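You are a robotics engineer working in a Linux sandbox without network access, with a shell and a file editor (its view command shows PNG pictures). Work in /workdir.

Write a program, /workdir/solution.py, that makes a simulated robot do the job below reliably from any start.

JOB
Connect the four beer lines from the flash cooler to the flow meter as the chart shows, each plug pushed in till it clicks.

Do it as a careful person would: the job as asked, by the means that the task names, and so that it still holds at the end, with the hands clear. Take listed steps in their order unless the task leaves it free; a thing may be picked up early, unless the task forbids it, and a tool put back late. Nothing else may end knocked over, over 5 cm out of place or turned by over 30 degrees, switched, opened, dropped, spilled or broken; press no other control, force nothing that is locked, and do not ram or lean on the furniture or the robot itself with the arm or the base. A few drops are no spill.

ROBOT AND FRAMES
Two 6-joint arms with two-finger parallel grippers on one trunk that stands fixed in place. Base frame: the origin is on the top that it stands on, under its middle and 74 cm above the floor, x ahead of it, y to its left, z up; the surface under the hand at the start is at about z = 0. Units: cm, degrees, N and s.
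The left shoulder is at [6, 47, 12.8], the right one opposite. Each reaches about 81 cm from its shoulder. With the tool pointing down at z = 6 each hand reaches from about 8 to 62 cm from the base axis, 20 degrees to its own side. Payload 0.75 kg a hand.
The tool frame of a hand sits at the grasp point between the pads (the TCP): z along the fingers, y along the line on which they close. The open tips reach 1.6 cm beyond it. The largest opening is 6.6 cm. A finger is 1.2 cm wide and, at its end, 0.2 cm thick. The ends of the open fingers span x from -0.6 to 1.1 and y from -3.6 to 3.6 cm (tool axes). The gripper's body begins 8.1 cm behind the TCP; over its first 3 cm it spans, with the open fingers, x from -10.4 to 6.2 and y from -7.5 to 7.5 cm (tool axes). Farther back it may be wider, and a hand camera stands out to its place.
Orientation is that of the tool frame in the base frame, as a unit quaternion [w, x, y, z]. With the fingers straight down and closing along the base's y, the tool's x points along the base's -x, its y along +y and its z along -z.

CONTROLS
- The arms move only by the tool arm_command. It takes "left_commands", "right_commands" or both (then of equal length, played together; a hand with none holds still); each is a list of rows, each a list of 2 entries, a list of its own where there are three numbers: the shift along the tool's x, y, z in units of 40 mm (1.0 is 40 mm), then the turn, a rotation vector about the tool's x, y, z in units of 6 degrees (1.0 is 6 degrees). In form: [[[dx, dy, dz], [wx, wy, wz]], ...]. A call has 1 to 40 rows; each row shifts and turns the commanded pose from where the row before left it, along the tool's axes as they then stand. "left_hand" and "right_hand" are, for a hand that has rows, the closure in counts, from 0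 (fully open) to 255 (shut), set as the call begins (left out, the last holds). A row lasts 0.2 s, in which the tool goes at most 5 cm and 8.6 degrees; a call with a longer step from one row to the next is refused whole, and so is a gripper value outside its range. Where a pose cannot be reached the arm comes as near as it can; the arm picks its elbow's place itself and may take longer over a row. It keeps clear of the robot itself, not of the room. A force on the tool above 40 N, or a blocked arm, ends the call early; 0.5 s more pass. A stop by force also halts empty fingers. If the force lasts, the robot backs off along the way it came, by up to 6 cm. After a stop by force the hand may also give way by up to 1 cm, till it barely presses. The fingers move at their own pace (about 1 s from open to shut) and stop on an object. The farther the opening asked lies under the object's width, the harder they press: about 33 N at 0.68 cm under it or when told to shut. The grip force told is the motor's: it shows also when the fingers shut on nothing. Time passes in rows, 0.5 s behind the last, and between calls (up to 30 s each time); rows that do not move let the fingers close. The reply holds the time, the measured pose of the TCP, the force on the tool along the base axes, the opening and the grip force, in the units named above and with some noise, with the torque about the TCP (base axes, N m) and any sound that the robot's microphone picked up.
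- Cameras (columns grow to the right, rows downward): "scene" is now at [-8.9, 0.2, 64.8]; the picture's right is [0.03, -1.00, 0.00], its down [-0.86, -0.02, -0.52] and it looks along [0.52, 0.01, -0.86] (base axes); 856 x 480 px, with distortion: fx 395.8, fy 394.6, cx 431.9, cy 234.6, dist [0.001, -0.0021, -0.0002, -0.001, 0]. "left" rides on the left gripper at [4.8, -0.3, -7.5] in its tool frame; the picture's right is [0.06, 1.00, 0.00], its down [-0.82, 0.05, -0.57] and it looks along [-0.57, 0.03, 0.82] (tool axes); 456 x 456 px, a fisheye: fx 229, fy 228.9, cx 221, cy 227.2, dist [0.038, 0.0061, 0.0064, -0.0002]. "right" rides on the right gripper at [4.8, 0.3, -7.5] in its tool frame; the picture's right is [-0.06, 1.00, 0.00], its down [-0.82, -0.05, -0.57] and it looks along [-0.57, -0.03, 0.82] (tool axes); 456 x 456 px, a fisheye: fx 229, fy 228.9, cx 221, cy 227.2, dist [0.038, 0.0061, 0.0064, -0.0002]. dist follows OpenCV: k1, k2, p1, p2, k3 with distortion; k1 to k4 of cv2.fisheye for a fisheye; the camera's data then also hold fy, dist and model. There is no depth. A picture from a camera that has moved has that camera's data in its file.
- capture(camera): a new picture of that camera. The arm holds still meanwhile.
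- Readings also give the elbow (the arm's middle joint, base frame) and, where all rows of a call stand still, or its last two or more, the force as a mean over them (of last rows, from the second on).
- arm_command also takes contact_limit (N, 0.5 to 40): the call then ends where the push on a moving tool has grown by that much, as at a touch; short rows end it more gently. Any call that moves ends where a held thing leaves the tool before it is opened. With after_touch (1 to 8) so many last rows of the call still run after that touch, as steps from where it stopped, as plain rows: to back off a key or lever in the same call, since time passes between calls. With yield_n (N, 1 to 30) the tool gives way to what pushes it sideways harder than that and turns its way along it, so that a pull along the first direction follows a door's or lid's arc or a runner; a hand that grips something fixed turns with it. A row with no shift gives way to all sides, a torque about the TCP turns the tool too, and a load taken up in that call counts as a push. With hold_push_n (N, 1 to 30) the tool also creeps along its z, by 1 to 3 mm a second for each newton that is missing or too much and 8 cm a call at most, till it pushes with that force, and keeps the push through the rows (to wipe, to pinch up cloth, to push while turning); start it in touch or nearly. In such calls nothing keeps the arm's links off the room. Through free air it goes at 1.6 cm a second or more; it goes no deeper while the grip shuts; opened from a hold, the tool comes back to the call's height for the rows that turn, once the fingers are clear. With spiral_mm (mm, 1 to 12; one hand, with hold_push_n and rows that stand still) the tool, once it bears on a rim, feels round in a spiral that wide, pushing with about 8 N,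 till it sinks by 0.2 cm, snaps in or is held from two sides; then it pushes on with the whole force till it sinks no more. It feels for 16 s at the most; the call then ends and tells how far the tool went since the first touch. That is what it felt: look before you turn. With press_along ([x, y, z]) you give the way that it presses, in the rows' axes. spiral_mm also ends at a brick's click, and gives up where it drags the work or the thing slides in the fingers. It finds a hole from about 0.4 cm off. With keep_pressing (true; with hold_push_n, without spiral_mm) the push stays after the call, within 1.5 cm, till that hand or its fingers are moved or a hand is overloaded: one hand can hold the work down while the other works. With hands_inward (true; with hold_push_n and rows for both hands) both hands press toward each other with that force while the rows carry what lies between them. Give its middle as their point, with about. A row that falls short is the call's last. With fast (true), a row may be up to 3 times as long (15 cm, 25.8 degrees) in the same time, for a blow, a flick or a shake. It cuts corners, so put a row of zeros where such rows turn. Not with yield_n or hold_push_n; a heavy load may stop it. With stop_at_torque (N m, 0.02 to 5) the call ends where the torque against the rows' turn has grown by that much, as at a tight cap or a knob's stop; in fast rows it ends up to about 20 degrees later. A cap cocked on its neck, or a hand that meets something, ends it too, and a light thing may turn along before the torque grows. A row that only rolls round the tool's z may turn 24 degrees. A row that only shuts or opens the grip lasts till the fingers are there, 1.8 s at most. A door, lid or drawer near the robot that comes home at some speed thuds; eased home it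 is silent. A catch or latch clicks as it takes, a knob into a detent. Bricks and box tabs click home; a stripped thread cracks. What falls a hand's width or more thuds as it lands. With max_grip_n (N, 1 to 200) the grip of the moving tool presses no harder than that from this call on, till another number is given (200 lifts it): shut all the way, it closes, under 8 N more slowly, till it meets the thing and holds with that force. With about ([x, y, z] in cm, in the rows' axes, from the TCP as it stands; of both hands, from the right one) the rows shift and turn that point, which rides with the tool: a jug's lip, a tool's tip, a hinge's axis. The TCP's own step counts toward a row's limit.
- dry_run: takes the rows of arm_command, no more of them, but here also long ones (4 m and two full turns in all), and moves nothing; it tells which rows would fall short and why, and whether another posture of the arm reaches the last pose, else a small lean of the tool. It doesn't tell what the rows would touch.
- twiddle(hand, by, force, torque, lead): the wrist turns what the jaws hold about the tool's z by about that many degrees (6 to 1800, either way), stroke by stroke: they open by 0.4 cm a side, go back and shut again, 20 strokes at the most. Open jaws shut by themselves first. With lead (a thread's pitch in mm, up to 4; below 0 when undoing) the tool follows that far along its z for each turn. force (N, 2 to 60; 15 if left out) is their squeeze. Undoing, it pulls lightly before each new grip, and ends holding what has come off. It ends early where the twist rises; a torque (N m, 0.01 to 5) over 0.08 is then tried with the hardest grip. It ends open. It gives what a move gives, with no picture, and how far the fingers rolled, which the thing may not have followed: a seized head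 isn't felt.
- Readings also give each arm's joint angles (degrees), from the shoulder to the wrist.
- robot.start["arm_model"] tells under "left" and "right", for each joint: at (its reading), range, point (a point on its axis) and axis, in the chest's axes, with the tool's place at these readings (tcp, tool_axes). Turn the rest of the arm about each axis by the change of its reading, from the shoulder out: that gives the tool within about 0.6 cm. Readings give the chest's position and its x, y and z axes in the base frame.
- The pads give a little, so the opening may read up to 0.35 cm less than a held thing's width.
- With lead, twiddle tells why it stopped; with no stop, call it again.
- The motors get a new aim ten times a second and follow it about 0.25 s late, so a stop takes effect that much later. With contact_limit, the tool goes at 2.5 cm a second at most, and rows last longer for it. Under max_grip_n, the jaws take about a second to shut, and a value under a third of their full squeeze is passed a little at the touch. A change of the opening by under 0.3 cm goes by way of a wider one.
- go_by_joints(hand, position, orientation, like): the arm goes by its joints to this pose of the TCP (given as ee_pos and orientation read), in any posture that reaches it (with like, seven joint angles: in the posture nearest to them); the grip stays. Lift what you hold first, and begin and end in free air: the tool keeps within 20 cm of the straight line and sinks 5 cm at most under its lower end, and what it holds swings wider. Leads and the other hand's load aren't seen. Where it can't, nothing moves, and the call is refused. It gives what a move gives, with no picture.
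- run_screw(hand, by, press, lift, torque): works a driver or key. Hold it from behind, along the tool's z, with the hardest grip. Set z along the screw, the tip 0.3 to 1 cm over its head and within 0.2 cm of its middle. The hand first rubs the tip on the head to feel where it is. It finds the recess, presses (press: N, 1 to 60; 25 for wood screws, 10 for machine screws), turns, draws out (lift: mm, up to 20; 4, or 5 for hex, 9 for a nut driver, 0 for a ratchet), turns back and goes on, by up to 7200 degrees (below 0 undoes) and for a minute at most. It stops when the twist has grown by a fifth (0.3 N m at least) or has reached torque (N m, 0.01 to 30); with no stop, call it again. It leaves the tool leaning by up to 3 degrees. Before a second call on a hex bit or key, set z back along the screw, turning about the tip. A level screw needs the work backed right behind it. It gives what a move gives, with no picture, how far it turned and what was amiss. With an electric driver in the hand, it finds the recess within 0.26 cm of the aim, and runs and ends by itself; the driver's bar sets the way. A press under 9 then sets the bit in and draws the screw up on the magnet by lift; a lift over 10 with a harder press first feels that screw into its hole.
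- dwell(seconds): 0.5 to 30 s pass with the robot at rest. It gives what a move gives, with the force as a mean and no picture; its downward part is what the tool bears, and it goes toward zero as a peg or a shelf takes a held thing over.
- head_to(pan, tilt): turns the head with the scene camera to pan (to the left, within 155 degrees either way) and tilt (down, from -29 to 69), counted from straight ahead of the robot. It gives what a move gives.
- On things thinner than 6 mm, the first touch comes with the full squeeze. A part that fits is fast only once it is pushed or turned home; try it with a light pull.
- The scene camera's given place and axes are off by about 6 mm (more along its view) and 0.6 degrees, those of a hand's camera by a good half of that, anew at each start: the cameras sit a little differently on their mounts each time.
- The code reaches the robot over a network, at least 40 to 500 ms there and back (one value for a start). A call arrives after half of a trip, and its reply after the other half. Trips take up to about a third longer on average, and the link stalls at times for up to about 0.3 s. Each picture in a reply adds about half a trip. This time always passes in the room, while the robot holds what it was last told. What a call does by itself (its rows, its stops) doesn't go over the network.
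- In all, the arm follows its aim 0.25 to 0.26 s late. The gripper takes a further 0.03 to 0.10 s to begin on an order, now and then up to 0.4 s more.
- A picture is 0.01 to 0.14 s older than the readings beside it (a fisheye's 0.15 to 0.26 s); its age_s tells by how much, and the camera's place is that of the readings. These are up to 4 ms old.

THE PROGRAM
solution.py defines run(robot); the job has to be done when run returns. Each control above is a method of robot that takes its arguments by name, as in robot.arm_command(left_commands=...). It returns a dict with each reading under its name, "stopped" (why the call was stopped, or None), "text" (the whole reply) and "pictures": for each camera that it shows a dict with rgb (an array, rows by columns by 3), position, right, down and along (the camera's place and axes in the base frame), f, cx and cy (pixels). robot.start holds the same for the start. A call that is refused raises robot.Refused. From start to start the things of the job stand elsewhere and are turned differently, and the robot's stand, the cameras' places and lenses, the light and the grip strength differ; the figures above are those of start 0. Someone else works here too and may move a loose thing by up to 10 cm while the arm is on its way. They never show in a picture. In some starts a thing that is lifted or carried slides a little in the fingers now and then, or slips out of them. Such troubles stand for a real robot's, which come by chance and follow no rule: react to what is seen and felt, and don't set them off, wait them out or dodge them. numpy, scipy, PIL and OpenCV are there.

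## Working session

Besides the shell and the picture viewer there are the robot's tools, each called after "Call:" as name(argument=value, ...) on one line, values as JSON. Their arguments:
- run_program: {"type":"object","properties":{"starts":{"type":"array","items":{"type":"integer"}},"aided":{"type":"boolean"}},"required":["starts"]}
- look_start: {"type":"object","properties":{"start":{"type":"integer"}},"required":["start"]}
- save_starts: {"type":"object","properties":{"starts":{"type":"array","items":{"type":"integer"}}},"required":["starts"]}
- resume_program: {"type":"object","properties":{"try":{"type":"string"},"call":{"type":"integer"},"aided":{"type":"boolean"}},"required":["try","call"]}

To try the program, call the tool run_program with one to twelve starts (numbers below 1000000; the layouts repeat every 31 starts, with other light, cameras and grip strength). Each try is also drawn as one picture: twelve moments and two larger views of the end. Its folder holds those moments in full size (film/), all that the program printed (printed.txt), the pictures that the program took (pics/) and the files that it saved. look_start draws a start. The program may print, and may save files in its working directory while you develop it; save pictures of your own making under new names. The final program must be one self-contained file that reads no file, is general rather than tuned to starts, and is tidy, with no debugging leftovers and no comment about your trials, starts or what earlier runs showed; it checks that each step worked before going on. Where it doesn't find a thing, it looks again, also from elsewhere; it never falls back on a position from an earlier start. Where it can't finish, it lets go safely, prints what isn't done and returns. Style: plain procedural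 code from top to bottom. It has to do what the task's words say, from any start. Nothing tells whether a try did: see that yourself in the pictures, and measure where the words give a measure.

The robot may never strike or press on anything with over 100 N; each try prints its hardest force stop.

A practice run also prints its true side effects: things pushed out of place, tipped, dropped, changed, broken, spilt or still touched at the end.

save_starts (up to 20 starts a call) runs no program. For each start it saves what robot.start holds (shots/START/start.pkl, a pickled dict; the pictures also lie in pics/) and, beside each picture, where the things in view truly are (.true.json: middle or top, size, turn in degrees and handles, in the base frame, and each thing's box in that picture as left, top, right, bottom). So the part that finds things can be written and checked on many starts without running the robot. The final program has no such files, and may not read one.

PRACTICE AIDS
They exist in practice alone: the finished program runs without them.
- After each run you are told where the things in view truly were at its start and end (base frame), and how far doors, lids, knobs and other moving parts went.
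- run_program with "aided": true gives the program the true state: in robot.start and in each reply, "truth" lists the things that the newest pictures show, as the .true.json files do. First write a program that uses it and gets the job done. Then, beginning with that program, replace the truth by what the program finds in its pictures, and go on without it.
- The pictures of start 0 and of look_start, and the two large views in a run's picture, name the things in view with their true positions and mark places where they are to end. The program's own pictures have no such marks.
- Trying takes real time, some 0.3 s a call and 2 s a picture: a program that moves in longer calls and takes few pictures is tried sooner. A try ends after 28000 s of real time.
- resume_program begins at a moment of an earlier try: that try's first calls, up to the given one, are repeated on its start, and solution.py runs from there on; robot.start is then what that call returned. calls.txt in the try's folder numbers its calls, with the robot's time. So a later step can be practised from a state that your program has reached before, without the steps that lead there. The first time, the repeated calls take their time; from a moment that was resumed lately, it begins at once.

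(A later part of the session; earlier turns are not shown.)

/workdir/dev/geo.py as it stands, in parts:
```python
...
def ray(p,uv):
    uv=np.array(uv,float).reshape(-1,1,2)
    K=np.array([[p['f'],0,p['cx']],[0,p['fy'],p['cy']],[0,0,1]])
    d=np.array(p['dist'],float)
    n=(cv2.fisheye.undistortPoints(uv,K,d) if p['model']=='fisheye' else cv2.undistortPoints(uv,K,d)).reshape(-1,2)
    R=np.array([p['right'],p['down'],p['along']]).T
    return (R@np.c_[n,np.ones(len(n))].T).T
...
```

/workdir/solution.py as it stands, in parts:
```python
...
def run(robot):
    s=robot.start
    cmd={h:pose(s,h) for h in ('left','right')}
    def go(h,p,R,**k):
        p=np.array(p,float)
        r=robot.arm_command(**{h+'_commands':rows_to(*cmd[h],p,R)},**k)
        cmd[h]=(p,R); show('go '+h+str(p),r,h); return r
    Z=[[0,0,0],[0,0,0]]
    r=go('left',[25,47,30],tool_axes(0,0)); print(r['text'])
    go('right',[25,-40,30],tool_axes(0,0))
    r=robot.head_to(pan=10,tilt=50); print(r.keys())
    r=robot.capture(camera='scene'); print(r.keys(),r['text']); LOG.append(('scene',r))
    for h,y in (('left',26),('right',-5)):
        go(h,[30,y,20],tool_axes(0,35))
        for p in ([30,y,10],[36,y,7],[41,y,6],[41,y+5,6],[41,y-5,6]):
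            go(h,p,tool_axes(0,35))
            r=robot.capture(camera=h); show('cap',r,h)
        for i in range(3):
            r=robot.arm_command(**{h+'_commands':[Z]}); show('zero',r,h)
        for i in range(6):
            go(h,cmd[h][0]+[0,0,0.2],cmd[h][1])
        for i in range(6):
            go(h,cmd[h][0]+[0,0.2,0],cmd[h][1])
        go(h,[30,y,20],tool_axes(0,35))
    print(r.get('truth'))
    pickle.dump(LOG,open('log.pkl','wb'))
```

```bash
cd /workdir; sed -i "s/r=robot.capture(camera=h); show('cap',r,h)/r=robot.capture(camera=h); LOG.append(('cap',r))/; s/; print(r\['text'\])$//; s/; print(r.keys())$//; s/print(r.keys(),r\['text'\]); //; s/    print(r.get('truth'))//" solution.py; ls runs/004_start0 runs/004_start0/*/; cat runs/004_start0/calls.txt | cut -c1-200
```

```text
runs/004_start0:
calls.txt
film
film.png
pics
printed.txt
solution.py

runs/004_start0/film/:
00_0s.png
01_0s.png
02_6s.png
03_6s.png
04_6s.png
05_6s.png
06_7s.png
07_7s.png
08_7s.png
09_7s.png
10_12s.png
11_12s.png

runs/004_start0/pics/:
000_left.json
000_left.png
000_right.json
000_right.png
000_scene.json
000_scene.png
005_scene.json
005_scene.png
008_left.json
008_left.png
1 2.1 s arm_command
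2 5.5 s arm_command
3 6.9 s head_to
4 7.1 s capture
5 9.6 s arm_command
6 11.2 s arm_command
7 11.4 s capture
```

Call:
run_program(starts=[0], aided=true)

```text
start 0: the program ran to its end; ended at 62 s after 58 calls; force stops 0; side effects: none; picture: runs/005_start0/film.png
truly, at the start (base frame, cm): yellow beer line middle [41.5, 21.5, 0.4]; yellow line plug middle [41.6, 50.6, 0.8], turned 12.0 degrees; yellow line plug middle [41.0, -7.7, 0.8], turned 10.0 degrees; red beer line middle [26.6, 22.4, 0.5]; red line plug middle [33.3, 50.2, 0.8], turned -176.0 degrees; red line plug middle [21.7, -5.4, 0.8], turned -177.0 degrees; blue beer line middle [25.4, 16.5, 0.4]; blue line plug middle [23.3, 45.6, 0.8], turned 24.0 degrees; blue line plug middle [26.7, -12.7, 0.8], turned 31.0 degrees; white beer line middle [35.6, 6.4, 0.4]; white line plug middle [33.0, 35.4, 0.8], turned 32.0 degrees; white line plug middle [37.7, -22.7, 0.8], turned 23.0 degrees; yellow name slat middle [26.0, -33.0, 2.9], turned -90.0 degrees; blue name slat middle [31.5, -33.0, 2.9], turned -90.0 degrees; red name slat middle [20.5, -33.0, 2.9], turned -90.0 degrees; name slat rest middle [26.0, -33.0, 0.8], turned -90.0 degrees
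truly, at the end (base frame, cm): yellow beer line middle [41.5, 21.5, 0.4]; yellow line plug middle [41.6, 50.6, 0.8], turned 12.0 degrees; yellow line plug middle [41.0, -7.7, 0.8], turned 10.0 degrees; red beer line middle [26.6, 22.4, 0.5]; red line plug middle [33.3, 50.2, 0.8], turned -176.0 degrees; red line plug middle [21.7, -5.4, 0.8], turned -177.0 degrees; blue beer line middle [25.4, 16.5, 0.4]; blue line plug middle [23.3, 45.6, 0.8], turned 24.0 degrees; blue line plug middle [26.7, -12.7, 0.8], turned 31.0 degrees; white beer line middle [35.6, 6.4, 0.4]; white line plug middle [33.0, 35.4, 0.8], turned 32.0 degrees; white line plug middle [37.7, -22.7, 0.8], turned 23.0 degrees; blue name slat middle [31.5, -33.0, 2.9], turned -90.0 degrees; yellow name slat middle [26.0, -33.0, 2.9], turned -90.0 degrees; red name slat middle [20.5, -33.0, 2.9], turned -90.0 degrees; name slat rest middle [26.0, -33.0, 0.8], turned -90.0 degrees
, 68.3, -36.1, 59.9, 78.7] None []
go right[ 41. -10.   6.] 45.6 [41.04 -9.79  5.45] [ 0.566 -0.005 -0.825] [3.1, 3.1, -1.2] 6.58 [57.5, 25.8, 0.0, 94.8, -40.6, 47.3, 82.3] None []
zero 46.9 [41.   -9.93  5.36] [ 0.566 -0.006 -0.825] [3.1, 4.1, 0.0] 6.58 [57.5, 25.7, 0.0, 95.2, -40.8, 47.1, 82.4] None []
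zero 47.8 [41.   -9.94  5.36] [ 0.566 -0.006 -0.825] [2.4, 3.5, -0.8] 6.58 [57.5, 25.7, 0.0, 95.2, -40.8, 47.1, 82.4] None []
zero 48.7 [41.   -9.95  5.37] [ 0.566 -0.006 -0.825] [2.0, 4.0, -0.9] 6.58 [57.5, 25.7, 0.0, 95.3, -40.8, 47.1, 82.4] None []
go right[ 41.  -10.    6.2] 49.6 [41.   -9.98  5.41] [ 0.566 -0.006 -0.825] [1.8, 2.0, -1.7] 6.58 [57.5, 25.6, 0.0, 95.3, -40.8, 47.2, 82.5] None []
go right[ 41.  -10.    6.4] 50.7 [ 40.97 -10.04   5.63] [ 0.566 -0.008 -0.825] [1.7, 2.5, -1.6] 6.58 [57.5, 25.3, 0.0, 95.3, -40.6, 47.4, 82.5] None []
go right[ 41.  -10.    6.6] 51.6 [ 40.95 -10.05   5.78] [ 0.566 -0.006 -0.825] [1.7, 1.7, -2.5] 6.58 [57.4, 25.1, 0.0, 95.3, -40.5, 47.6, 82.3] None []
go right[ 41.  -10.    6.8] 52.5 [ 40.92 -10.09   5.92] [ 0.566 -0.008 -0.825] [0.5, 1.6, -1.5] 6.58 [57.4, 24.9, 0.0, 95.3, -40.3, 47.8, 82.1] None []
go right[ 41. -10.   7.] 53.5 [ 40.89 -10.15   6.08] [ 0.563 -0.01  -0.826] [1.4, 1.7, -2.8] 6.58 [57.4, 24.7, 0.0, 95.3, -40.1, 48.0, 81.7] None []
go right[ 41.  -10.    7.2] 54.4 [ 40.87 -10.22   6.21] [ 0.562 -0.012 -0.827] [0.9, 1.5, -1.8] 6.58 [57.4, 24.5, 0.0, 95.3, -40.0, 48.3, 81.5] None []
go right[41.  -9.8  7.2] 55.4 [ 40.9  -10.17   6.34] [ 0.564 -0.012 -0.826] [-1.2, -0.8, -1.0] 6.58 [57.4, 24.5, 0.0, 95.1, -39.9, 48.5, 81.4] None []
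go right[41.  -9.6  7.2] 56.3 [ 40.97 -10.09   6.52] [ 0.566 -0.01  -0.825] [-1.1, -1.9, -1.8] 6.58 [57.5, 24.5, 0.0, 94.7, -39.8, 48.7, 81.3] None []
go right[41.  -9.4  7.2] 57.2 [41.03 -9.98  6.73] [ 0.566 -0.009 -0.825] [-0.5, -1.3, -1.9] 6.58 [57.5, 24.5, 0.0, 94.3, -39.7, 49.0, 81.3] None []
go right[41.  -9.2  7.2] 58.2 [41.03 -9.78  6.93] [ 0.567 -0.008 -0.824] [-2.0, -3.1, -0.4] 6.58 [57.6, 24.5, 0.0, 93.9, -39.7, 49.2, 81.3] None []
go right[41.  -9.   7.2] 59.1 [41.1  -9.46  7.29] [ 0.571 -0.    -0.821] [-3.1, -3.5, -0.6] 6.58 [57.8, 24.5, 0.0, 93.2, -39.5, 49.4, 81.2] None []
go right[41.  -8.8  7.2] 60.1 [41.09 -9.25  7.29] [ 0.571 -0.    -0.821] [-1.7, -3.4, 0.3] 6.58 [57.9, 24.8, 0.0, 92.7, -39.4, 49.7, 81.1] None []
go right[30. -5. 20.] 62.0 [29.96 -5.37 19.07] [ 0.569 -0.019 -0.822] [0.4, 0.0, -0.8] 6.58 [73.3, 16.4, 0.0, 82.1, -34.8, 74.6, 80.6] None []
```

```bash
cd /workdir; sed -n 3,32p runs/005_start0/printed.txt | cut -c1-150; ls runs/005_start0 runs/005_start0/pics | tr '\n' ' '; python3 - <<'E'
import cv2,glob,numpy as np
L=sorted(glob.glob('runs/005_start0/pics/*left.png'))[1:]; R=sorted(glob.glob('runs/005_start0/pics/*right.png'))[1:]
f=lambda p: cv2.imread(p)[::-1,::-1]
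cv2.imwrite('dev/a.png',np.vstack([np.hstack([f(p) for p in L[:3]]),np.hstack([f(p) for p in R[:3]])]))
E
```

```text
go left[30. 26. 20.] 9.6 [30.08 26.11 20.28] [ 0.574 -0.003 -0.819] [0.6, -0.5, 2.1] 6.59 [58.7, -20.6, 0.0, 122.8, -33.5, 62.2, 70.7] None []
go left[30. 26. 10.] 11.2 [30.15 25.99 10.44] [ 0.579 -0.005 -0.815] [-0.3, -0.3, 2.1] 6.59 [58.9, -12.3, 0.0, 136.0, -44.0, 45.1, 87.8] None []
go left[36. 26.  7.] 12.8 [35.77 26.34  6.9 ] [ 0.571  0.002 -0.821] [-2.2, 1.1, -0.1] 6.59 [48.4, -1.7, 0.0, 132.7, -49.0, 34.5, 86.2] None []
go left[41. 26.  6.] 14.3 [40.75 26.27  6.01] [ 0.572  0.003 -0.82 ] [-1.9, 1.0, 0.5] 6.59 [41.7, 5.2, 0.0, 126.0, -48.6, 30.7, 80.6] None []
go left[41. 31.  6.] 15.8 [41.23 30.8   5.92] [ 0.572  0.003 -0.82 ] [2.3, -0.8, -0.7] 6.59 [34.3, 1.5, 0.0, 131.1, -48.6, 25.6, 75.1] None []
go left[41. 21.  6.] 17.7 [41.12 21.58  6.06] [ 0.574  0.006 -0.819] [-2.0, 1.7, 1.0] 6.59 [47.2, 10.7, 0.0, 118.1, -47.1, 35.5, 82.3] None []
zero 18.9 [41.17 21.55  6.05] [ 0.574  0.009 -0.819] [-1.0, 2.3, 0.9] 6.59 [47.2, 10.8, 0.0, 118.0, -47.0, 35.7, 82.3] None []
zero 19.9 [41.2  21.56  6.07] [ 0.574  0.006 -0.819] [-1.3, 2.3, -0.1] 6.59 [47.2, 10.8, 0.0, 117.9, -47.0, 35.7, 82.3] None []
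zero 20.8 [41.21 21.54  6.08] [ 0.576  0.006 -0.817] [-2.7, 2.4, 0.8] 6.59 [47.2, 10.8, 0.0, 117.9, -47.0, 35.7, 82.3] None []
go left[41.  21.   6.2] 21.7 [41.15 21.6   6.04] [ 0.572  0.011 -0.82 ] [-1.9, 2.1, -0.1] 6.59 [47.2, 10.8, 0.0, 117.9, -46.7, 35.9, 82.3] None []
go left[41.  21.   6.4] 22.7 [41.12 21.61  6.06] [ 0.571  0.013 -0.821] [-1.5, 1.8, -2.1] 6.59 [47.2, 10.8, 0.0, 117.7, -46.3, 36.2, 82.1] None []
go left[41.  21.   6.6] 23.6 [41.1  21.64  6.06] [ 0.567  0.015 -0.824] [-0.8, 1.3, -0.9] 6.59 [47.2, 10.8, 0.0, 117.7, -46.0, 36.3, 81.8] None []
go left[41.  21.   6.8] 24.6 [41.1  21.62  6.13] [ 0.565  0.017 -0.825] [-1.1, 1.2, -2.6] 6.59 [47.2, 10.8, 0.0, 117.4, -45.7, 36.7, 81.3] None []
go left[41. 21.  7.] 25.5 [41.09 21.63  6.16] [ 0.565  0.018 -0.825] [0.0, 0.9, -2.5] 6.59 [47.2, 10.8, 0.0, 117.4, -45.4, 36.8, 81.1] None []
go left[41.  21.   7.2] 26.5 [41.07 21.66  6.33] [ 0.565  0.02  -0.825] [0.2, 0.0, -2.0] 6.59 [47.2, 10.6, 0.0, 117.2, -45.1, 37.2, 80.6] None []
go left[41.  21.2  7.2] 27.4 [41.1  21.61  6.55] [ 0.567  0.015 -0.824] [2.2, -1.7, -2.0] 6.59 [47.2, 10.3, 0.0, 117.2, -45.1, 37.1, 80.6] None []
go left[41.  21.4  7.2] 28.3 [41.12 21.55  6.7 ] [ 0.571  0.011 -0.821] [2.5, -2.3, -1.6] 6.59 [47.2, 10.1, 0.0, 117.2, -45.1, 36.9, 80.5] None []
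go left[41.  21.6  7.2] 29.3 [41.11 21.51  6.79] [ 0.571  0.006 -0.821] [1.7, -3.3, -0.2] 6.59 [47.2, 9.9, 0.0, 117.4, -45.1, 36.7, 80.5] None []
go left[41.  21.8  7.2] 30.2 [41.03 21.59  6.77] [ 0.571  0.004 -0.821] [2.7, -2.1, -0.7] 6.59 [47.2, 9.7, 0.0, 117.7, -45.2, 36.5, 80.5] None []
go left[41.  22.   7.2] 31.1 [41.05 21.82  6.74] [ 0.571  0.004 -0.821] [3.1, -2.8, -0.9] 6.59 [46.9, 9.5, 0.0, 118.0, -45.3, 36.2, 80.4] None []
go left[41.  22.2  7.2] 32.1 [41.08 22.02  6.76] [ 0.571  0.005 -0.821] [3.4, -3.3, -1.3] 6.59 [46.7, 9.2, 0.0, 118.3, -45.3, 36.1, 80.1] None []
go left[30. 26. 20.] 34.0 [30.31 26.35 19.51] [ 0.574  0.013 -0.819] [0.3, -0.7, -2.0] 6.59 [58.5, -19.9, 0.0, 123.8, -34.4, 61.5, 71.6] None []
go right[30. -5. 20.] 37.4 [29.82 -5.29 19.88] [ 0.571  0.001 -0.821] [-0.4, -4.4, -2.0] 6.58 [73.4, 15.5, 0.0, 81.8, -34.6, 74.6, 80.3] None []
go right[30. -5. 10.] 39.0 [29.9  -4.8  10.51] [ 0.576  0.01  -0.817] [-0.3, 0.3, 1.3] 6.58 [73.5, 20.8, 0.0, 92.5, -38.7, 61.1, 91.0] None []
go right[36. -5.  7.] 40.7 [35.94 -5.28  7.03] [ 0.569 -0.004 -0.823] [-1.6, -5.0, 0.1] 6.58 [66.0, 26.9, 0.0, 89.6, -39.5, 55.2, 87.2] None []
go right[41. -5.  6.] 42.1 [40.89 -5.21  6.05] [ 0.571 -0.003 -0.821] [-3.1, -3.5, 0.1] 6.58 [60.7, 31.7, 0.0, 83.4, -38.5, 53.3, 81.4] None []
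go right[41.  0.  6.] 43.7 [41.07 -0.36  6.06] [ 0.571 -0.003 -0.821] [-2.6, -5.7, -0.6] 6.58 [63.1, 40.1, 0.0, 68.3, -36.1, 59.9, 78.7] None []
go right[ 41. -10.   6.] 45.6 [41.04 -9.79  5.45] [ 0.566 -0.005 -0.825] [3.1, 3.1, -1.2] 6.58 [57.5, 25.8, 0.0, 94.8, -40.6, 47.3, 82.3] None []
zero 46.9 [41.   -9.93  5.36] [ 0.566 -0.006 -0.825] [3.1, 4.1, 0.0] 6.58 [57.5, 25.7, 0.0, 95.2, -40.8, 47.1, 82.4] None []
zero 47.8 [41.   -9.94  5.36] [ 0.566 -0.006 -0.825] [2.4, 3.5, -0.8] 6.58 [57.5, 25.7, 0.0, 95.2, -40.8, 47.1, 82.4] None []
runs/005_start0: calls.txt film film.png log.pkl pics printed.txt solution.py  runs/005_start0/pics: 000_left.json 000_left.png 000_right.json 000_right.png 000_scene.json 000_scene.png 005_scene.json 005_scene.png 008_left.json 008_left.png 011_left.json 011_left.png 013_left.json 013_left.png 015_left.json 015_left.png 017_left.json 017_left.png 040_right.json 040_right.png 042_right.json 042_right.png 044_right.json 044_right.png 047_right.json 047_right.png 049_right.json 049_right.png 
```

View /workdir/dev/a.png

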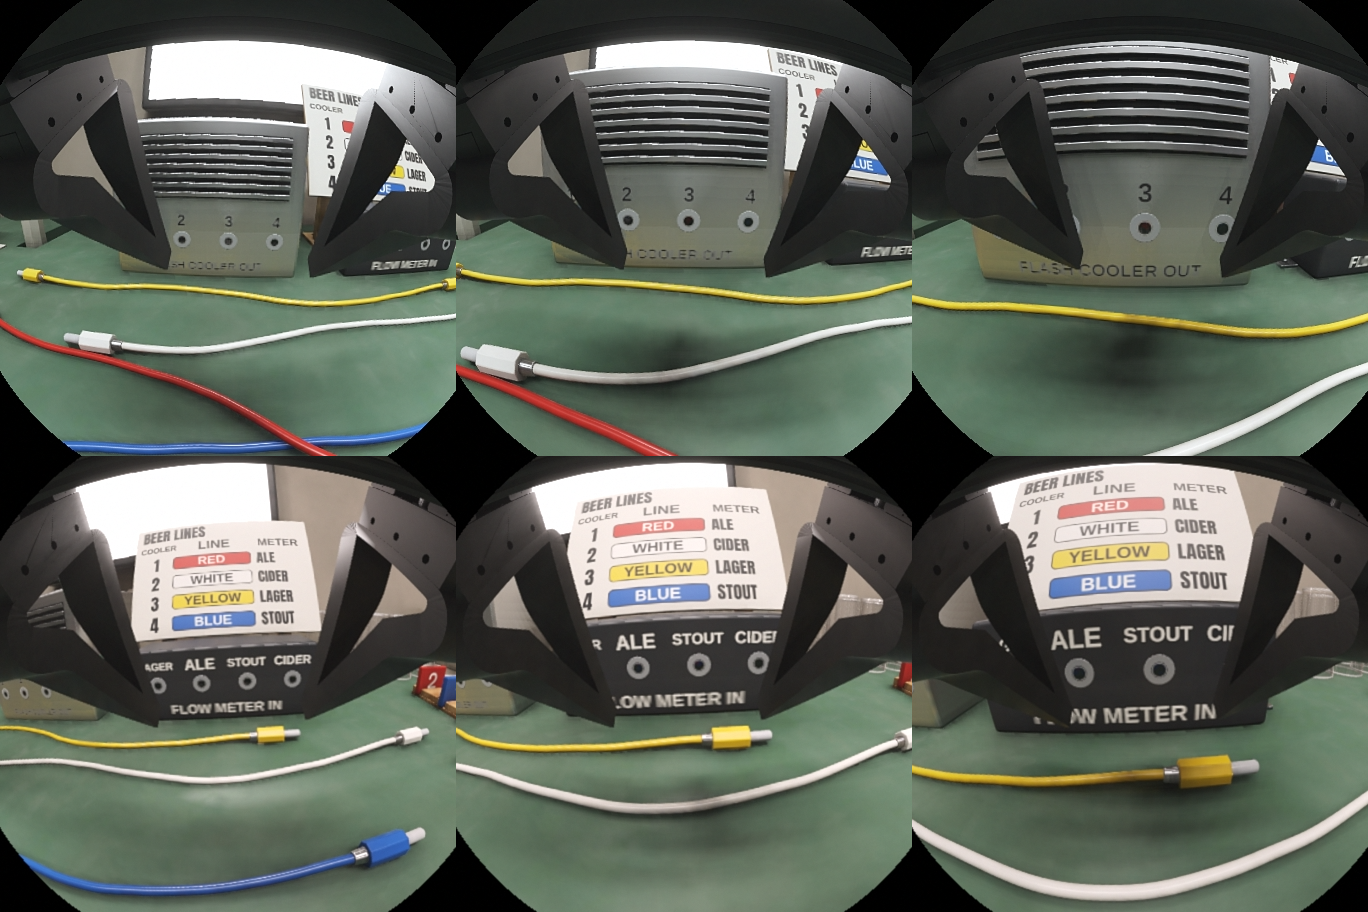

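```bash
cd /workdir; python3 - <<'E'
import cv2,glob,numpy as np
f=lambda p: cv2.imread('runs/005_start0/pics/'+p)[::-1,::-1]
z=lambda im,x,y,w,h,k: cv2.resize(im[y:y+h,x:x+w],None,fx=k,fy=k,interpolation=cv2.INTER_CUBIC)
a=z(f('013_left.png'),200,180,130,80,5); b=z(f('044_right.png'),140,165,130,80,5)
c=z(f('044_right.png'),230,280,130,80,5); d=z(f('011_left.png'),0,320,130,80,5)
cv2.imwrite('dev/a.png',np.vstack([np.hstack([a,b]),np.hstack([c,d])]))
E
```

```text
(no output)
```

View /workdir/dev/a.png

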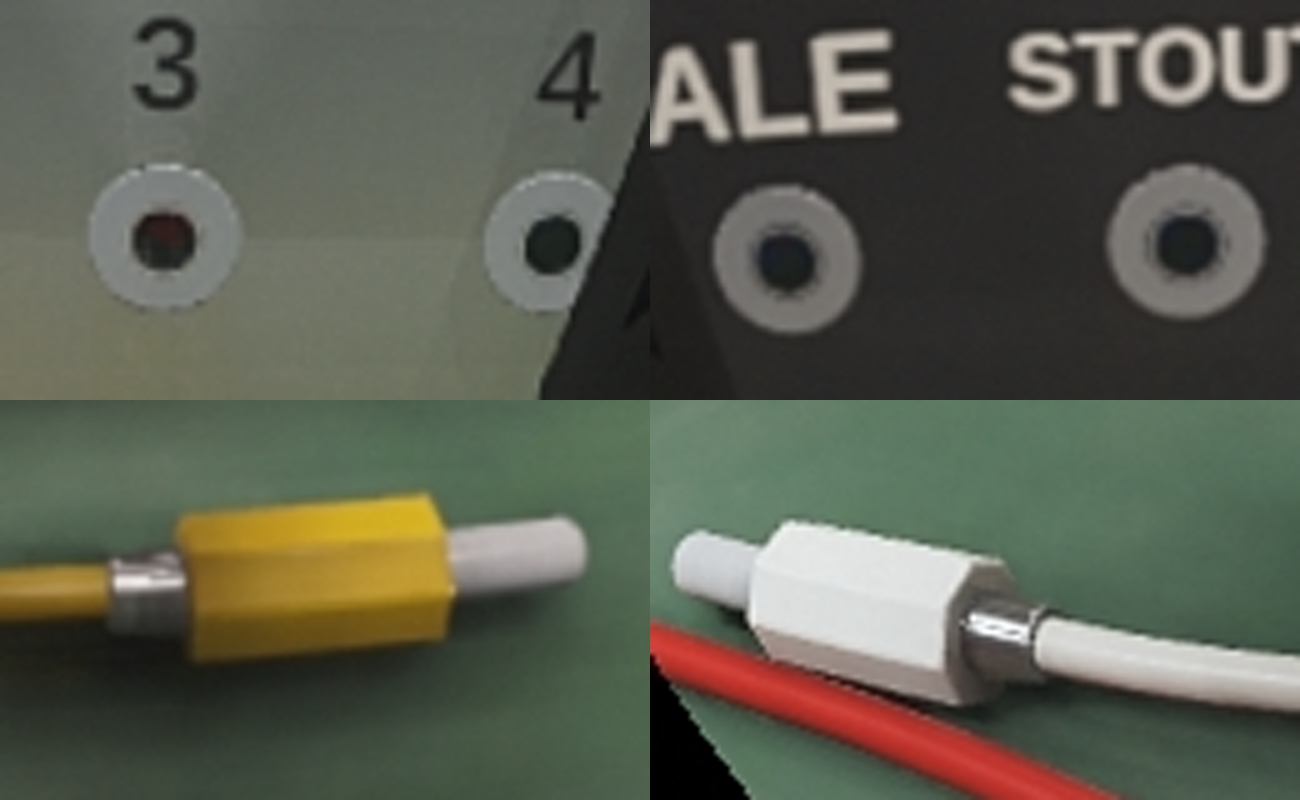

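View /workdir/runs/005_start0/pics/005_scene.png

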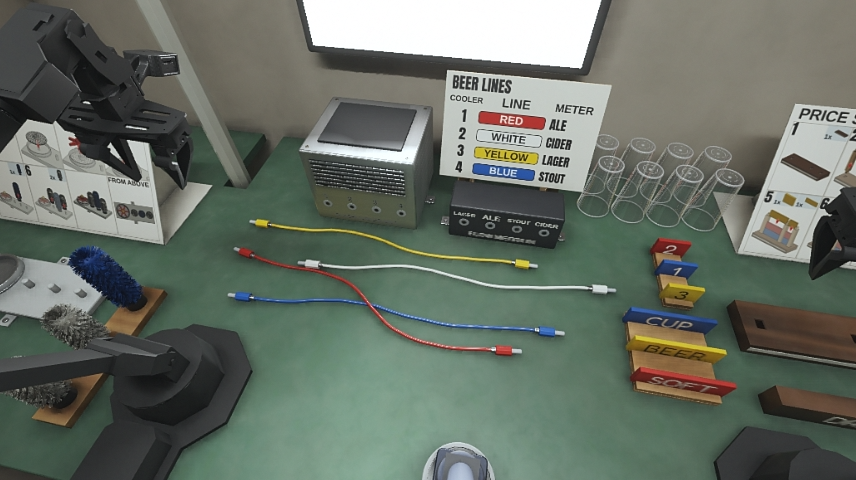

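```bash
cd /workdir; cat >> dev/geo.py <<'E'
E
cat > dev/cal.py <<'E'
import pickle, numpy as np, cv2, json
from scipy.spatial.transform import Rotation as Rot
from scipy.optimize import least_squares
np.set_printoptions(precision=2,suppress=True,linewidth=160)
def camR(p): return np.array([p['right'],p['down'],p['along']],float).T
def proj(p,X,o=None,R=None):
    o=np.array(p['position']) if o is None else o; R=camR(p) if R is None else R
    c=(np.atleast_2d(X)-o)@R; d=p['dist']
    if p['model']=='fisheye':
        r=np.hypot(c[:,0],c[:,1]); t=np.arctan2(r,c[:,2]); td=t*(1+d[0]*t**2+d[1]*t**4+d[2]*t**6+d[3]*t**8)
        x,y=c[:,0]/r*td,c[:,1]/r*td
    else:
        a,b=c[:,0]/c[:,2],c[:,1]/c[:,2]; r2=a*a+b*b; k=1+d[0]*r2+d[1]*r2**2+d[4]*r2**3
        x=a*k+2*d[2]*a*b+d[3]*(r2+2*a*a); y=b*k+d[2]*(r2+2*b*b)+2*d[3]*a*b
    return np.c_[p['f']*x+p['cx'],p['fy']*y+p['cy']]
def boxes(things):
    out=[]
    ends={t['name'].split()[0]:np.array(t['corners']) for t in things if 'beer line' in t['name'] and 'corners' in t}
    for t in things:
        if 'box' not in t or 'size' not in t: continue
        c=np.array(t['centre']); s=np.array(t['size'])/2
        g=np.array([[i,j,k] for i in(-1,1) for j in (-1,1) for k in (-1,1)])*s
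        if 'plug' in t['name']:
            e=ends.get(t['name'].split()[0])
            if e is None: continue
            e=e[np.argmin(np.linalg.norm(e-c,axis=1))]; a=(c-e)/np.linalg.norm(c-e)
            u=np.cross(a,[0,0,1]); u/=np.linalg.norm(u); R=np.array([u,np.cross(a,u),a]).T
        else: R=Rot.from_euler('z',t['yaw'],degrees=True).as_matrix()
        out.append((c+g@R.T,np.array(t['box'],float)))
    return out
def fit(p,things):
    B=boxes(things)
    if len(B)<4: return None
    def f(x):
        o=np.array(p['position'])+x[:3]; R=Rot.from_rotvec(np.radians(x[3:])).as_matrix()@camR(p)
        r=[]
        for P,b in B:
            u=proj(p,P,o,R); r+=list((u.min(0)+u.max(0))/2-(b[:2]+b[2:])/2)+list(0.5*(u.max(0)-u.min(0)-(b[2:]-b[:2])))
        return np.array(r)
    s=least_squares(f,np.zeros(6),loss='soft_l1')
    return s.x,np.sqrt(np.mean(s.fun**2)),len(B)
if __name__=='__main__':
  for i in range(16):
    s=pickle.load(open(f'shots/{i}/start.pkl','rb'))
    for c in ('scene','left','right'):
        try: t=json.load(open(f'shots/{i}/pics/000_{c}.true.json'))['things']
        except: continue
        r=fit(s['pictures'][c],t)
        if r: print(i,c,r[0],round(r[1],2),r[2])
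E
python3 dev/cal.py
```

```text
0 scene [-0.79  0.36  1.12  0.43  0.06  0.71] 1.08 12
0 left [-0.01 -0.78  0.31  3.37 -2.96  0.52] 1.19 8
0 right [-1.19  0.46 -0.47  0.81 -2.13  0.65] 2.34 12
1 scene [ 9.34 10.1  11.22 -5.64  9.79 -3.4 ] 7.5 12
1 left [ 2.19  1.8  -0.41 -1.51  2.22 -2.3 ] 6.23 10
1 right [-0.4  -0.91 -0.71  1.75 -2.7   2.07] 1.0 9
3 scene [-0.01  0.04  0.06  0.19  0.87 -0.49] 1.04 12
3 left [ 0.21  1.58  0.33 -3.32  1.14 -1.52] 4.22 10
3 right [-0.02 -1.1   0.54  0.95  1.43  1.06] 2.8 12
4 scene [ 0.84  0.25  0.91 -0.46  1.64  0.13] 2.96 12
4 left [1.61 0.38 0.48 0.19 3.6  1.  ] 2.83 7
4 right [-0.43 -0.54 -0.44  0.53 -1.28  1.9 ] 1.31 8
5 scene [ 1.86  5.31  3.41 -2.82  3.43 -1.62] 4.82 12
5 left [-1.45  1.1   0.38 -3.61  0.3  -1.38] 4.41 10
5 right [-0.79 -0.74 -0.42  2.71 -0.82 -0.2 ] 1.46 8
7 scene [ 0.46 -0.63  1.17  0.86 -0.04  0.71] 1.18 12
7 left [ 5.04  1.59  1.68 -1.62  8.41  2.17] 4.21 9
7 right [-0.21 -0.3  -1.07  2.63 -2.46 -1.58] 1.68 7
8 scene [ 0.31  0.45  0.08 -0.02  0.15  0.68] 1.24 12
8 left [ 3.18  0.63  0.01 -0.42  4.05 -3.05] 8.95 8
8 right [-0.39 -0.68  0.96  2.32  1.89  1.24] 2.47 11
9 scene [-0.13 -0.24  1.04  0.05  0.71 -0.24] 1.3 12
9 left [ 0.52  0.28  0.91 -2.51  1.53 -0.61] 3.61 12
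9 right [ 0.61 -0.73  0.36  2.62  1.52  3.12] 3.31 12
10 scene [-0.79 -0.2   0.95  0.11  0.18 -0.46] 0.98 12
10 left [ 0.14  0.14 -0.49 -1.22 -1.27 -3.36] 2.63 9
10 right [ 0.28 -0.88  0.49  0.27  2.82  1.01] 2.8 11
11 scene [ 1.18  5.98  3.97 -3.41  2.39 -1.97] 5.78 12
11 left [ 2.6   4.54 -0.26 -2.15  5.81 -0.99] 4.56 10
11 right [-0.53 -0.22 -1.12 -1.88 -0.49 -1.08] 2.0 8
12 scene [ 0.13  0.08  0.16  0.13  1.3  -0.33] 1.34 12
12 left [ 5.33  4.87 -0.12 -4.68  9.34  0.43] 5.65 11
12 right [ 0.85 -0.13 -0.13 -0.29  1.41 -2.42] 3.0 12
13 scene [-0.05  0.06 -0.85  0.32  0.07 -0.1 ] 1.39 12
13 left [ 2.59  1.68  0.11 -6.4   4.47 -2.04] 3.56 10
13 right [ 0.6  -0.16  0.11 -0.25 -0.5  -0.26] 2.17 11
15 scene [-0.12 -0.24  0.2   0.24  0.73  0.3 ] 0.96 12
15 left [ 8.39  2.88 -2.21 -5.23 10.97  2.05] 5.63 9
15 right [-0.53  0.16  0.37  4.19  1.38 -3.54] 2.3 11
```

```bash
cd /workdir; python3 - <<'E'
import sys; sys.path.insert(0,'dev')
from cal import *
for i,c in ((1,'scene'),(0,'right'),(12,'left')):
    s=pickle.load(open(f'shots/{i}/start.pkl','rb')); t=json.load(open(f'shots/{i}/pics/000_{c}.true.json'))['things']
    p=s['pictures'][c]
    for P,b in boxes(t):
        u=proj(p,P); print(i,c,P.mean(0),b,np.r_[u.min(0),u.max(0)]-b)
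E
```

```text
1 scene [44.  40.   0.8] [373. 132. 395. 143.] [-2.66 -2.25  0.69  4.86]
1 scene [ 44.1 -17.8   0.8] [639. 223. 670. 237.] [-1.5   0.09  1.97  7.35]
1 scene [25.2 55.2  0.8] [264. 168. 286. 181.] [-4.35 -2.11  1.36  5.15]
1 scene [20.6 -2.9  0.8] [526. 297. 557. 316.] [-2.99 -0.82  1.41  6.34]
1 scene [37.3 58.4  0.8] [285. 127. 306. 138.] [-2.58 -3.25  1.94  4.18]
1 scene [33.3  0.3  0.8] [531. 233. 559. 249.] [-2.77 -0.94  1.59  5.5 ]
1 scene [49.4 56.2  0.8] [324.  95. 343. 107.] [-2.39 -1.49  2.05  4.12]
1 scene [44.1 -1.4  0.8] [555. 194. 582. 208.] [-1.61 -0.78  2.38  5.95]
1 scene [ 25.5 -50.5   2.3] [754. 349. 875. 423.] [  0.86   4.81 130.63  42.98]
1 scene [ 39.  -50.5   1.4] [754. 264. 876. 360.] [  0.29   4.32 102.65  36.21]
1 scene [ 31.  -23.    2.9] [631. 272. 734. 319.] [-0.73  2.97  0.96  4.86]
1 scene [ 43.  -26.5   2.9] [684. 232. 736. 260.] [0.41 3.19 0.61 4.28]
0 right [41.6 50.6  0.8] [443. 191. 458. 200.] [3.57 0.12 8.19 0.8 ]
0 right [41.  -7.7  0.8] [183. 187. 215. 198.] [ 6.87 -0.73  6.93  2.09]
0 right [33.3 50.2  0.8] [455. 157. 470. 170.] [ 3.37 -1.52  7.54  1.03]
0 right [21.7 -5.4  0.8] [185.  65. 224.  80.] [ 7.08 -1.01  7.81  1.98]
0 right [23.3 45.6  0.8] [455. 108. 476. 126.] [ 3.51  1.54  4.98 -3.54]
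0 right [ 26.7 -12.7   0.8] [140. 103. 176. 118.] [ 6.66 -0.89  8.69  2.31]
0 right [33.  35.4  0.8] [410. 150. 432. 163.] [ 3.85  0.48  7.11 -1.84]
0 right [ 37.7 -22.7   0.8] [101. 175. 128. 187.] [ 4.28 -1.63  9.04  3.02]
0 right [ 26.  -33.    2.9] [  5. 117.  83. 146.] [ 7.82  0.25  7.21 -1.24]
0 right [ 31.5 -33.    2.9] [ 17. 149.  91. 174.] [ 6.08 -0.6   6.64 -0.68]
0 right [ 20.5 -33.    2.9] [ -5.  83.  76. 116.] [ 8.47  1.68  7.52 -1.5 ]
0 right [ 26.  -33.    0.8] [ -3.  70. 105. 177.] [21.59  7.7  -6.8  -5.39]
12 left [34.2 37.6  0.8] [331. 149. 362. 164.] [5.13 0.98 8.76 2.13]
12 left [ 36.6 -20.6   0.8] [ -4. 156.  18. 169.] [2.79 2.01 7.97 3.62]
12 left [24.1 36.1  0.8] [337.  82. 371. 100.] [ 4.55 -0.29  8.33  2.89]
12 left [ 23.9 -22.2   0.8] [-29.  81.   0. 105.] [ 4.39  7.03  3.56 -0.33]
12 left [30.4 36.   0.8] [327. 124. 360. 139.] [5.84 0.55 9.26 2.78]
12 left [ 33.1 -22.2   0.8] [-15. 137.   8. 153.] [2.98 3.01 6.91 2.45]
12 left [ 40.6 -17.1   0.8] [ 14. 175.  38. 190.] [3.42 2.98 7.73 2.03]
12 left [ 36.5 -38.    2.9] [-55. 160. -24. 180.] [-15.73   6.5    4.58   3.68]
12 left [ 31.  -38.    2.9] [-51. 134. -32. 148.] [-29.7    6.02   4.03  11.76]
12 left [ 25.5 -38.    2.9] [-44. 108. -40. 114.] [-46.01   3.94   4.31  20.3 ]
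12 left [ 31.  -38.    0.8] [-55.  90.  -6. 182.] [-20.52  15.11 -10.89  -0.38]
```

```bash
cd /workdir; python3 - <<'E'
import sys; sys.path.insert(0,'dev')
from cal import *
from geo import ray
s=pickle.load(open('shots/0/start.pkl','rb')); t=json.load(open('shots/0/pics/000_scene.true.json'))['things']
p=dict(s['pictures']['scene']); t=[x for x in t if 'rest' not in x['name']]
x,e,n=fit(p,t); print(x,e)
R=Rot.from_rotvec(np.radians(x[3:])).as_matrix()@camR(p); p['position']=p['position']+x[:3]; p['right'],p['down'],p['along']=R.T
def U(l): return (np.array(l,float)+.5)/4-.5+[220,20]
def onp(uv,ax,v):
    r=ray(p,uv); o=p['position']; return o+r*((v-o[ax])/r[:,ax])[:,None]
b=onp(U([(200,576),(608,585),(746,590),(1168,601)]),2,0); print(b)
X=b[:,0].mean()
print(onp(U([(52,298),(552,306),(737,468),(1196,474)]),0,X))
print(onp(U([(220,518),(325,520),(431,522),(537,524),(799,534),(906,536),(1014,538),(1123,540)]),0,X))
print(onp(U([(745,362),(604,44)]),2,10.3),onp(U([(604,44)]),2,18))
E
```

```text
[-0.84  0.34  1.08  0.44  0.01  0.72] 1.1287528356151753
[[ 47.01  38.89   0.  ]
 [ 47.13  16.48   0.  ]
 [ 47.04   8.94   0.  ]
 [ 47.04 -13.87   0.  ]]
[[ 47.05  38.88  18.53]
 [ 47.05  16.36  18.68]
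 [ 47.05   8.81   9.08]
 [ 47.05 -13.69   9.42]]
[[ 47.05  36.19   4.58]
 [ 47.05  30.64   4.63]
 [ 47.05  25.06   4.68]
 [ 47.05  19.51   4.73]
 [ 47.05   5.9    4.48]
 [ 47.05   0.36   4.53]
 [ 47.05  -5.21   4.59]
 [ 47.05 -10.8    4.64]]
[[53.25  8.79 10.3 ]
 [80.46 19.25 10.3 ]] [[67.96 16.66 18.  ]]
```

```bash
cd /workdir; cat > dev/kin.py <<'E'
import pickle, numpy as np, json
from scipy.spatial.transform import Rotation as Rot
from scipy.optimize import least_squares
np.set_printoptions(precision=1,suppress=True,linewidth=160)
M=pickle.load(open('shots/1/start.pkl','rb'))['arm_model']
J=[0,1,3,4,5,6]
def fk(h,q):
    m=M[h]; R=np.eye(3); t=np.zeros(3)
    for j,a in zip(J,q):
        ax=np.array(m['axis'][j]); ax=ax/np.linalg.norm(ax); p=np.array(m['point'][j])
        Q=Rot.from_rotvec(ax*np.radians(a-m['at'][j])).as_matrix()
        t=t+R@(p-Q@p); R=R@Q
    return R@m['tcp']+t+[0,0,12.8], R@np.array(m['tool_axes']).T
def tool_axes(yaw,pitch):
    return (Rot.from_euler('z',yaw,degrees=True)*Rot.from_euler('y',180-pitch,degrees=True)).as_matrix()
def ik(h,p,R,q0):
    def f(q):
        a,B=fk(h,q); return np.r_[a-p,Rot.from_matrix(B@R.T).as_rotvec()*20]
    s=least_squares(f,q0); return s.x,np.linalg.norm(s.fun)
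def track(h,p,yaw,pitch):
    q=np.array(M[h]['at'])[J]; p0=fk(h,q)[0]; p=np.array(p,float)
    for s in np.linspace(0,1,9)[1:]:
        q,e=ik(h,p0+(p-p0)*s,tool_axes(yaw*s,pitch*s),q)
    return q,e
if __name__=='__main__':
    print(np.array(M['left']['range'])[J].T)
    for h,pts in (('left',[(42,50,90),(49,56,90),(16,36,90),(18,54,90),(21,52,90),(25,23,60),(26,23,150),(43,24,100),(-2,6,200),(45,36,0),(45,46,0),(50,46,0),(40,46,0),(45,15,0),(50,15,0),(50,-15,0),(50,0,0),(30,10,180),(30,10,-90),(30,-10,-90)]),
                  ('right',[(41,-8,-90),(55,-31,-70),(9,-24,-110),(15,-30,-90),(23,0,-70),(44,-1,-90),(48,-5,-90),(45,-15,0),(50,-15,0),(45,16,0),(50,16,0),(50,25,0),(30,10,-90),(30,0,180),(30,0,-180)])):
        for x,y,yaw in pts:
            q,e=track(h,(x,y,2),yaw,43); print(h,x,y,yaw,q,round(e,2))
E
python3 dev/kin.py
```

```text
[[-175. -104.    2. -175. -105. -175.]
 [ 175.   70.  178.  175.  126.  175.]]
left 42 50 90 [ 16.4  22.2 114.2 -45.4  66.6 133.8] 0.0
left 49 56 90 [  6.1  30.   99.7 -48.   65.7 122.9] 0.0
left 16 36 90 [ 67.9   8.  138.6 -15.4  74.7 167.6] 0.0
left 18 54 90 [ 28.9 -10.9 164.1 -43.7  59.7 152.7] 0.0
left 21 52 90 [ 29.9  -4.8 157.2 -42.7  60.6 152.5] 0.0
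left 25 23 60 [ 71.2  22.5 113.5 -31.7  77.5 147.7] 0.0
left 26 23 150 [ 44.1  31.5  96.9   9.6  93.6 191. ] 0.0
left 43 24 100 [ 42.8  47.5  66.2 -24.9 101.7 145.5] 0.0
left -2 6 200 [ 82.5  21.  116.3  59.8  50.4 239.2] 0.0
left 45 36 0 [  23.4    9.4  136.3 -111.3   16.9  129.7] 0.0
left 45 46 0 [  2.3   6.5 141.1   8.4 -10.6  -6.6] 0.0
left 50 46 0 [  1.9  12.9 130.5  11.5  -6.5 -10. ] 0.0
left 40 46 0 [  2.8  -0.3 151.2   8.  -14.   -5.7] 0.0
left 45 15 0 [ 51.6  26.7 106.  -64.8  36.2 102.4] 0.0
left 50 15 0 [ 46.5  31.3  97.3 -60.6  34.6  93.1] 0.0
left 50 -15 0 [ 63.1  76.6  11.2 -39.3  61.8  68.1] 6.28
left 50 0 0 [ 57.1  52.9  55.7 -44.8  54.3  78.6] 0.0
left 30 10 180 [ 44.5  45.8  69.6  28.8  97.2 219.7] 0.0
left 30 10 -90 [  44.3   16.9  123.6   78.6   29.9 -113.9] 0.0
left 30 -10 -90 [ 61.1  39.9  80.9  45.6  27.5 -64.3] 0.0
right 41 -8 -90 [ 56.7  74.7  11.2 -28.5 124.5 135.7] 2.12
right 55 -31 -70 [ 33.   46.   69.2 -42.4  80.1 116.4] 0.0
right 9 -24 -110 [ 77.9  21.  116.4   5.4  85.3 185.3] 0.0
right 15 -30 -90 [ 73.6  14.9 127.2 -11.2  79.9 169.8] 0.0
right 23 0 -70 [ 78.4  75.1  11.2 -27.3 128.  137.8] 0.47
right 44 -1 -90 [ 58.6  73.7  11.2 -27.7 115.1 137.2] 7.79
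right 48 -5 -90 [ 54.   73.9  11.2 -30.4 114.2 132.2] 6.98
right 45 -15 0 [ 51.6  26.7 106.  -64.8  36.1 102.4] 0.0
right 50 -15 0 [ 46.5  31.3  97.3 -60.6  34.6  93.2] 0.0
right 45 16 0 [ 67.4  76.3  11.2 -40.3  66.3  71.4] 5.4
right 50 16 0 [ 63.3  76.8  11.2 -39.4  60.7  68.4] 6.95
right 50 25 0 [ 65.4  78.1  11.2 -40.1  50.9  70.9] 13.22
right 30 10 -90 [ 72.2  72.7  11.2 -17.5 115.3 153.9] 10.9
right 30 0 180 [  51.3   69.9   21.8   35.6  113.8 -121.5] 0.0
right 30 0 -180 [ 51.3  69.9  21.8  35.6 113.8 238.5] 0.0
```

```bash
cd /workdir; cat > dev/xlib.py <<'E'
import numpy as np, pickle
from scipy.spatial.transform import Rotation as Rot
np.set_printoptions(precision=2,suppress=True,linewidth=160)
def pose(r,h):
    q=r[h+'_orientation']
    return np.array(r[h+'_ee_pos'],float), Rot.from_quat([q[1],q[2],q[3],q[0]]).as_matrix()
def tool_axes(yaw,pitch):
    return (Rot.from_euler('z',yaw,degrees=True)*Rot.from_euler('y',180-pitch,degrees=True)).as_matrix()
def rows_to(p0,R0,p1,R1,step=3.0,turn=6.0):
    w=Rot.from_matrix(R0.T@R1).as_rotvec()
    n=int(max(1,np.ceil(np.linalg.norm(p1-p0)/step),np.ceil(np.degrees(np.linalg.norm(w))/turn)))
    out=[]
    for i in range(n):
        R=R0@Rot.from_rotvec(w*i/n).as_matrix()
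        out.append([list(R.T@(p1-p0)/n/4),list(np.degrees(w)/n/6)])
    return out
LOG=[]; cmd={}; G={}
Z=[[0,0,0],[0,0,0]]
def show(tag,r,h):
    p,R=pose(r,h); G['r']=r
    extra=[l for l in r['text'].split('\n') if not l.startswith(('clock','left_','right_','chest','head','left j','right j'))]
    print(tag,r['clock'],p,'lag',p-cmd[h][0],r[h+'_contact_force'],r[h+'_width'],np.array(r[h+'_joint angles'])[[0,1,3,4,5,6]],r['stopped'] or '',extra or '')
    LOG.append((tag,r))
def go(h,p,R=None,step=3.0,turn=6.0,**k):
    p=np.array(p,float); R=cmd[h][1] if R is None else R
    r=G['robot'].arm_command(**{h+'_commands':rows_to(*cmd[h],p,R,step,turn)},**k)
    cmd[h]=(p,R); show(h[0],r,h); return r
def grip(h,v,n=3,**k):
    r=G['robot'].arm_command(**{h+'_commands':[Z]*n,h+'_hand':v},**k); show('grip',r,h); return r
def cap(c):
    r=G['robot'].capture(camera=c); LOG.append(('cap',r)); return r
def plugs(r,col):
    T=r['truth']; T=T['things'] if isinstance(T,dict) else T
    P=[np.array(t['centre']) for t in T if t['name']==col+' line plug']
    E=[np.array(t['corners']) for t in T if t['name']==col+' beer line']
    out=[]
    for c in P:
        a=None
        if E:
            e=E[0][np.argmin(np.linalg.norm(E[0]-c,axis=1))]; a=(c-e)/np.linalg.norm(c-e)
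        out.append((c,a))
    return sorted(out,key=lambda t:-t[0][1])
def begin(robot):
    G['robot']=robot
    for h in ('left','right'): cmd[h]=pose(robot.start,h)
def end(): pickle.dump(LOG,open('log.pkl','wb'))
E
cat dev/xlib.py > solution.py; cat >> solution.py <<'E'
def run(robot):
    begin(robot); h='left'
    go('left',[25,47,30],tool_axes(0,0)); go('right',[25,-40,30],tool_axes(0,0))
    robot.head_to(pan=10,tilt=55)
    r=cap('scene'); c,a=plugs(r,'yellow')[0]; yaw=np.degrees(np.arctan2(a[1],a[0])); print(c,a,yaw)
    R=tool_axes(yaw,43); t=c-0.3*a-R[:,2]*1.1
    go(h,t+[0,0,10],R,left_hand=100); cap(h)
    go(h,t+[0,0,6]); cap(h)
    go(h,t+[0,0,3]); cap(h)
    for dz in (1.5,1,0.5,0,-0.5,-1,-1.5): go(h,t+[0,0,dz])
    cap(h)
    grip(h,255); r=cap(h); print(plugs(r,'yellow'))
    go(h,t+[0,0,7]); r=cap(h); print(plugs(r,'yellow'))
    go(h,[36,25,8],tool_axes(0,43),step=2,turn=4); r=cap(h); print(plugs(r,'yellow')); cap('scene')
    for x in (39,41):
        go(h,[x,24,5.5]); r=cap(h); print(plugs(r,'yellow'))
    r=cap('scene'); print(plugs(r,'yellow'))
    end()
E
```

```text
(no output)
```

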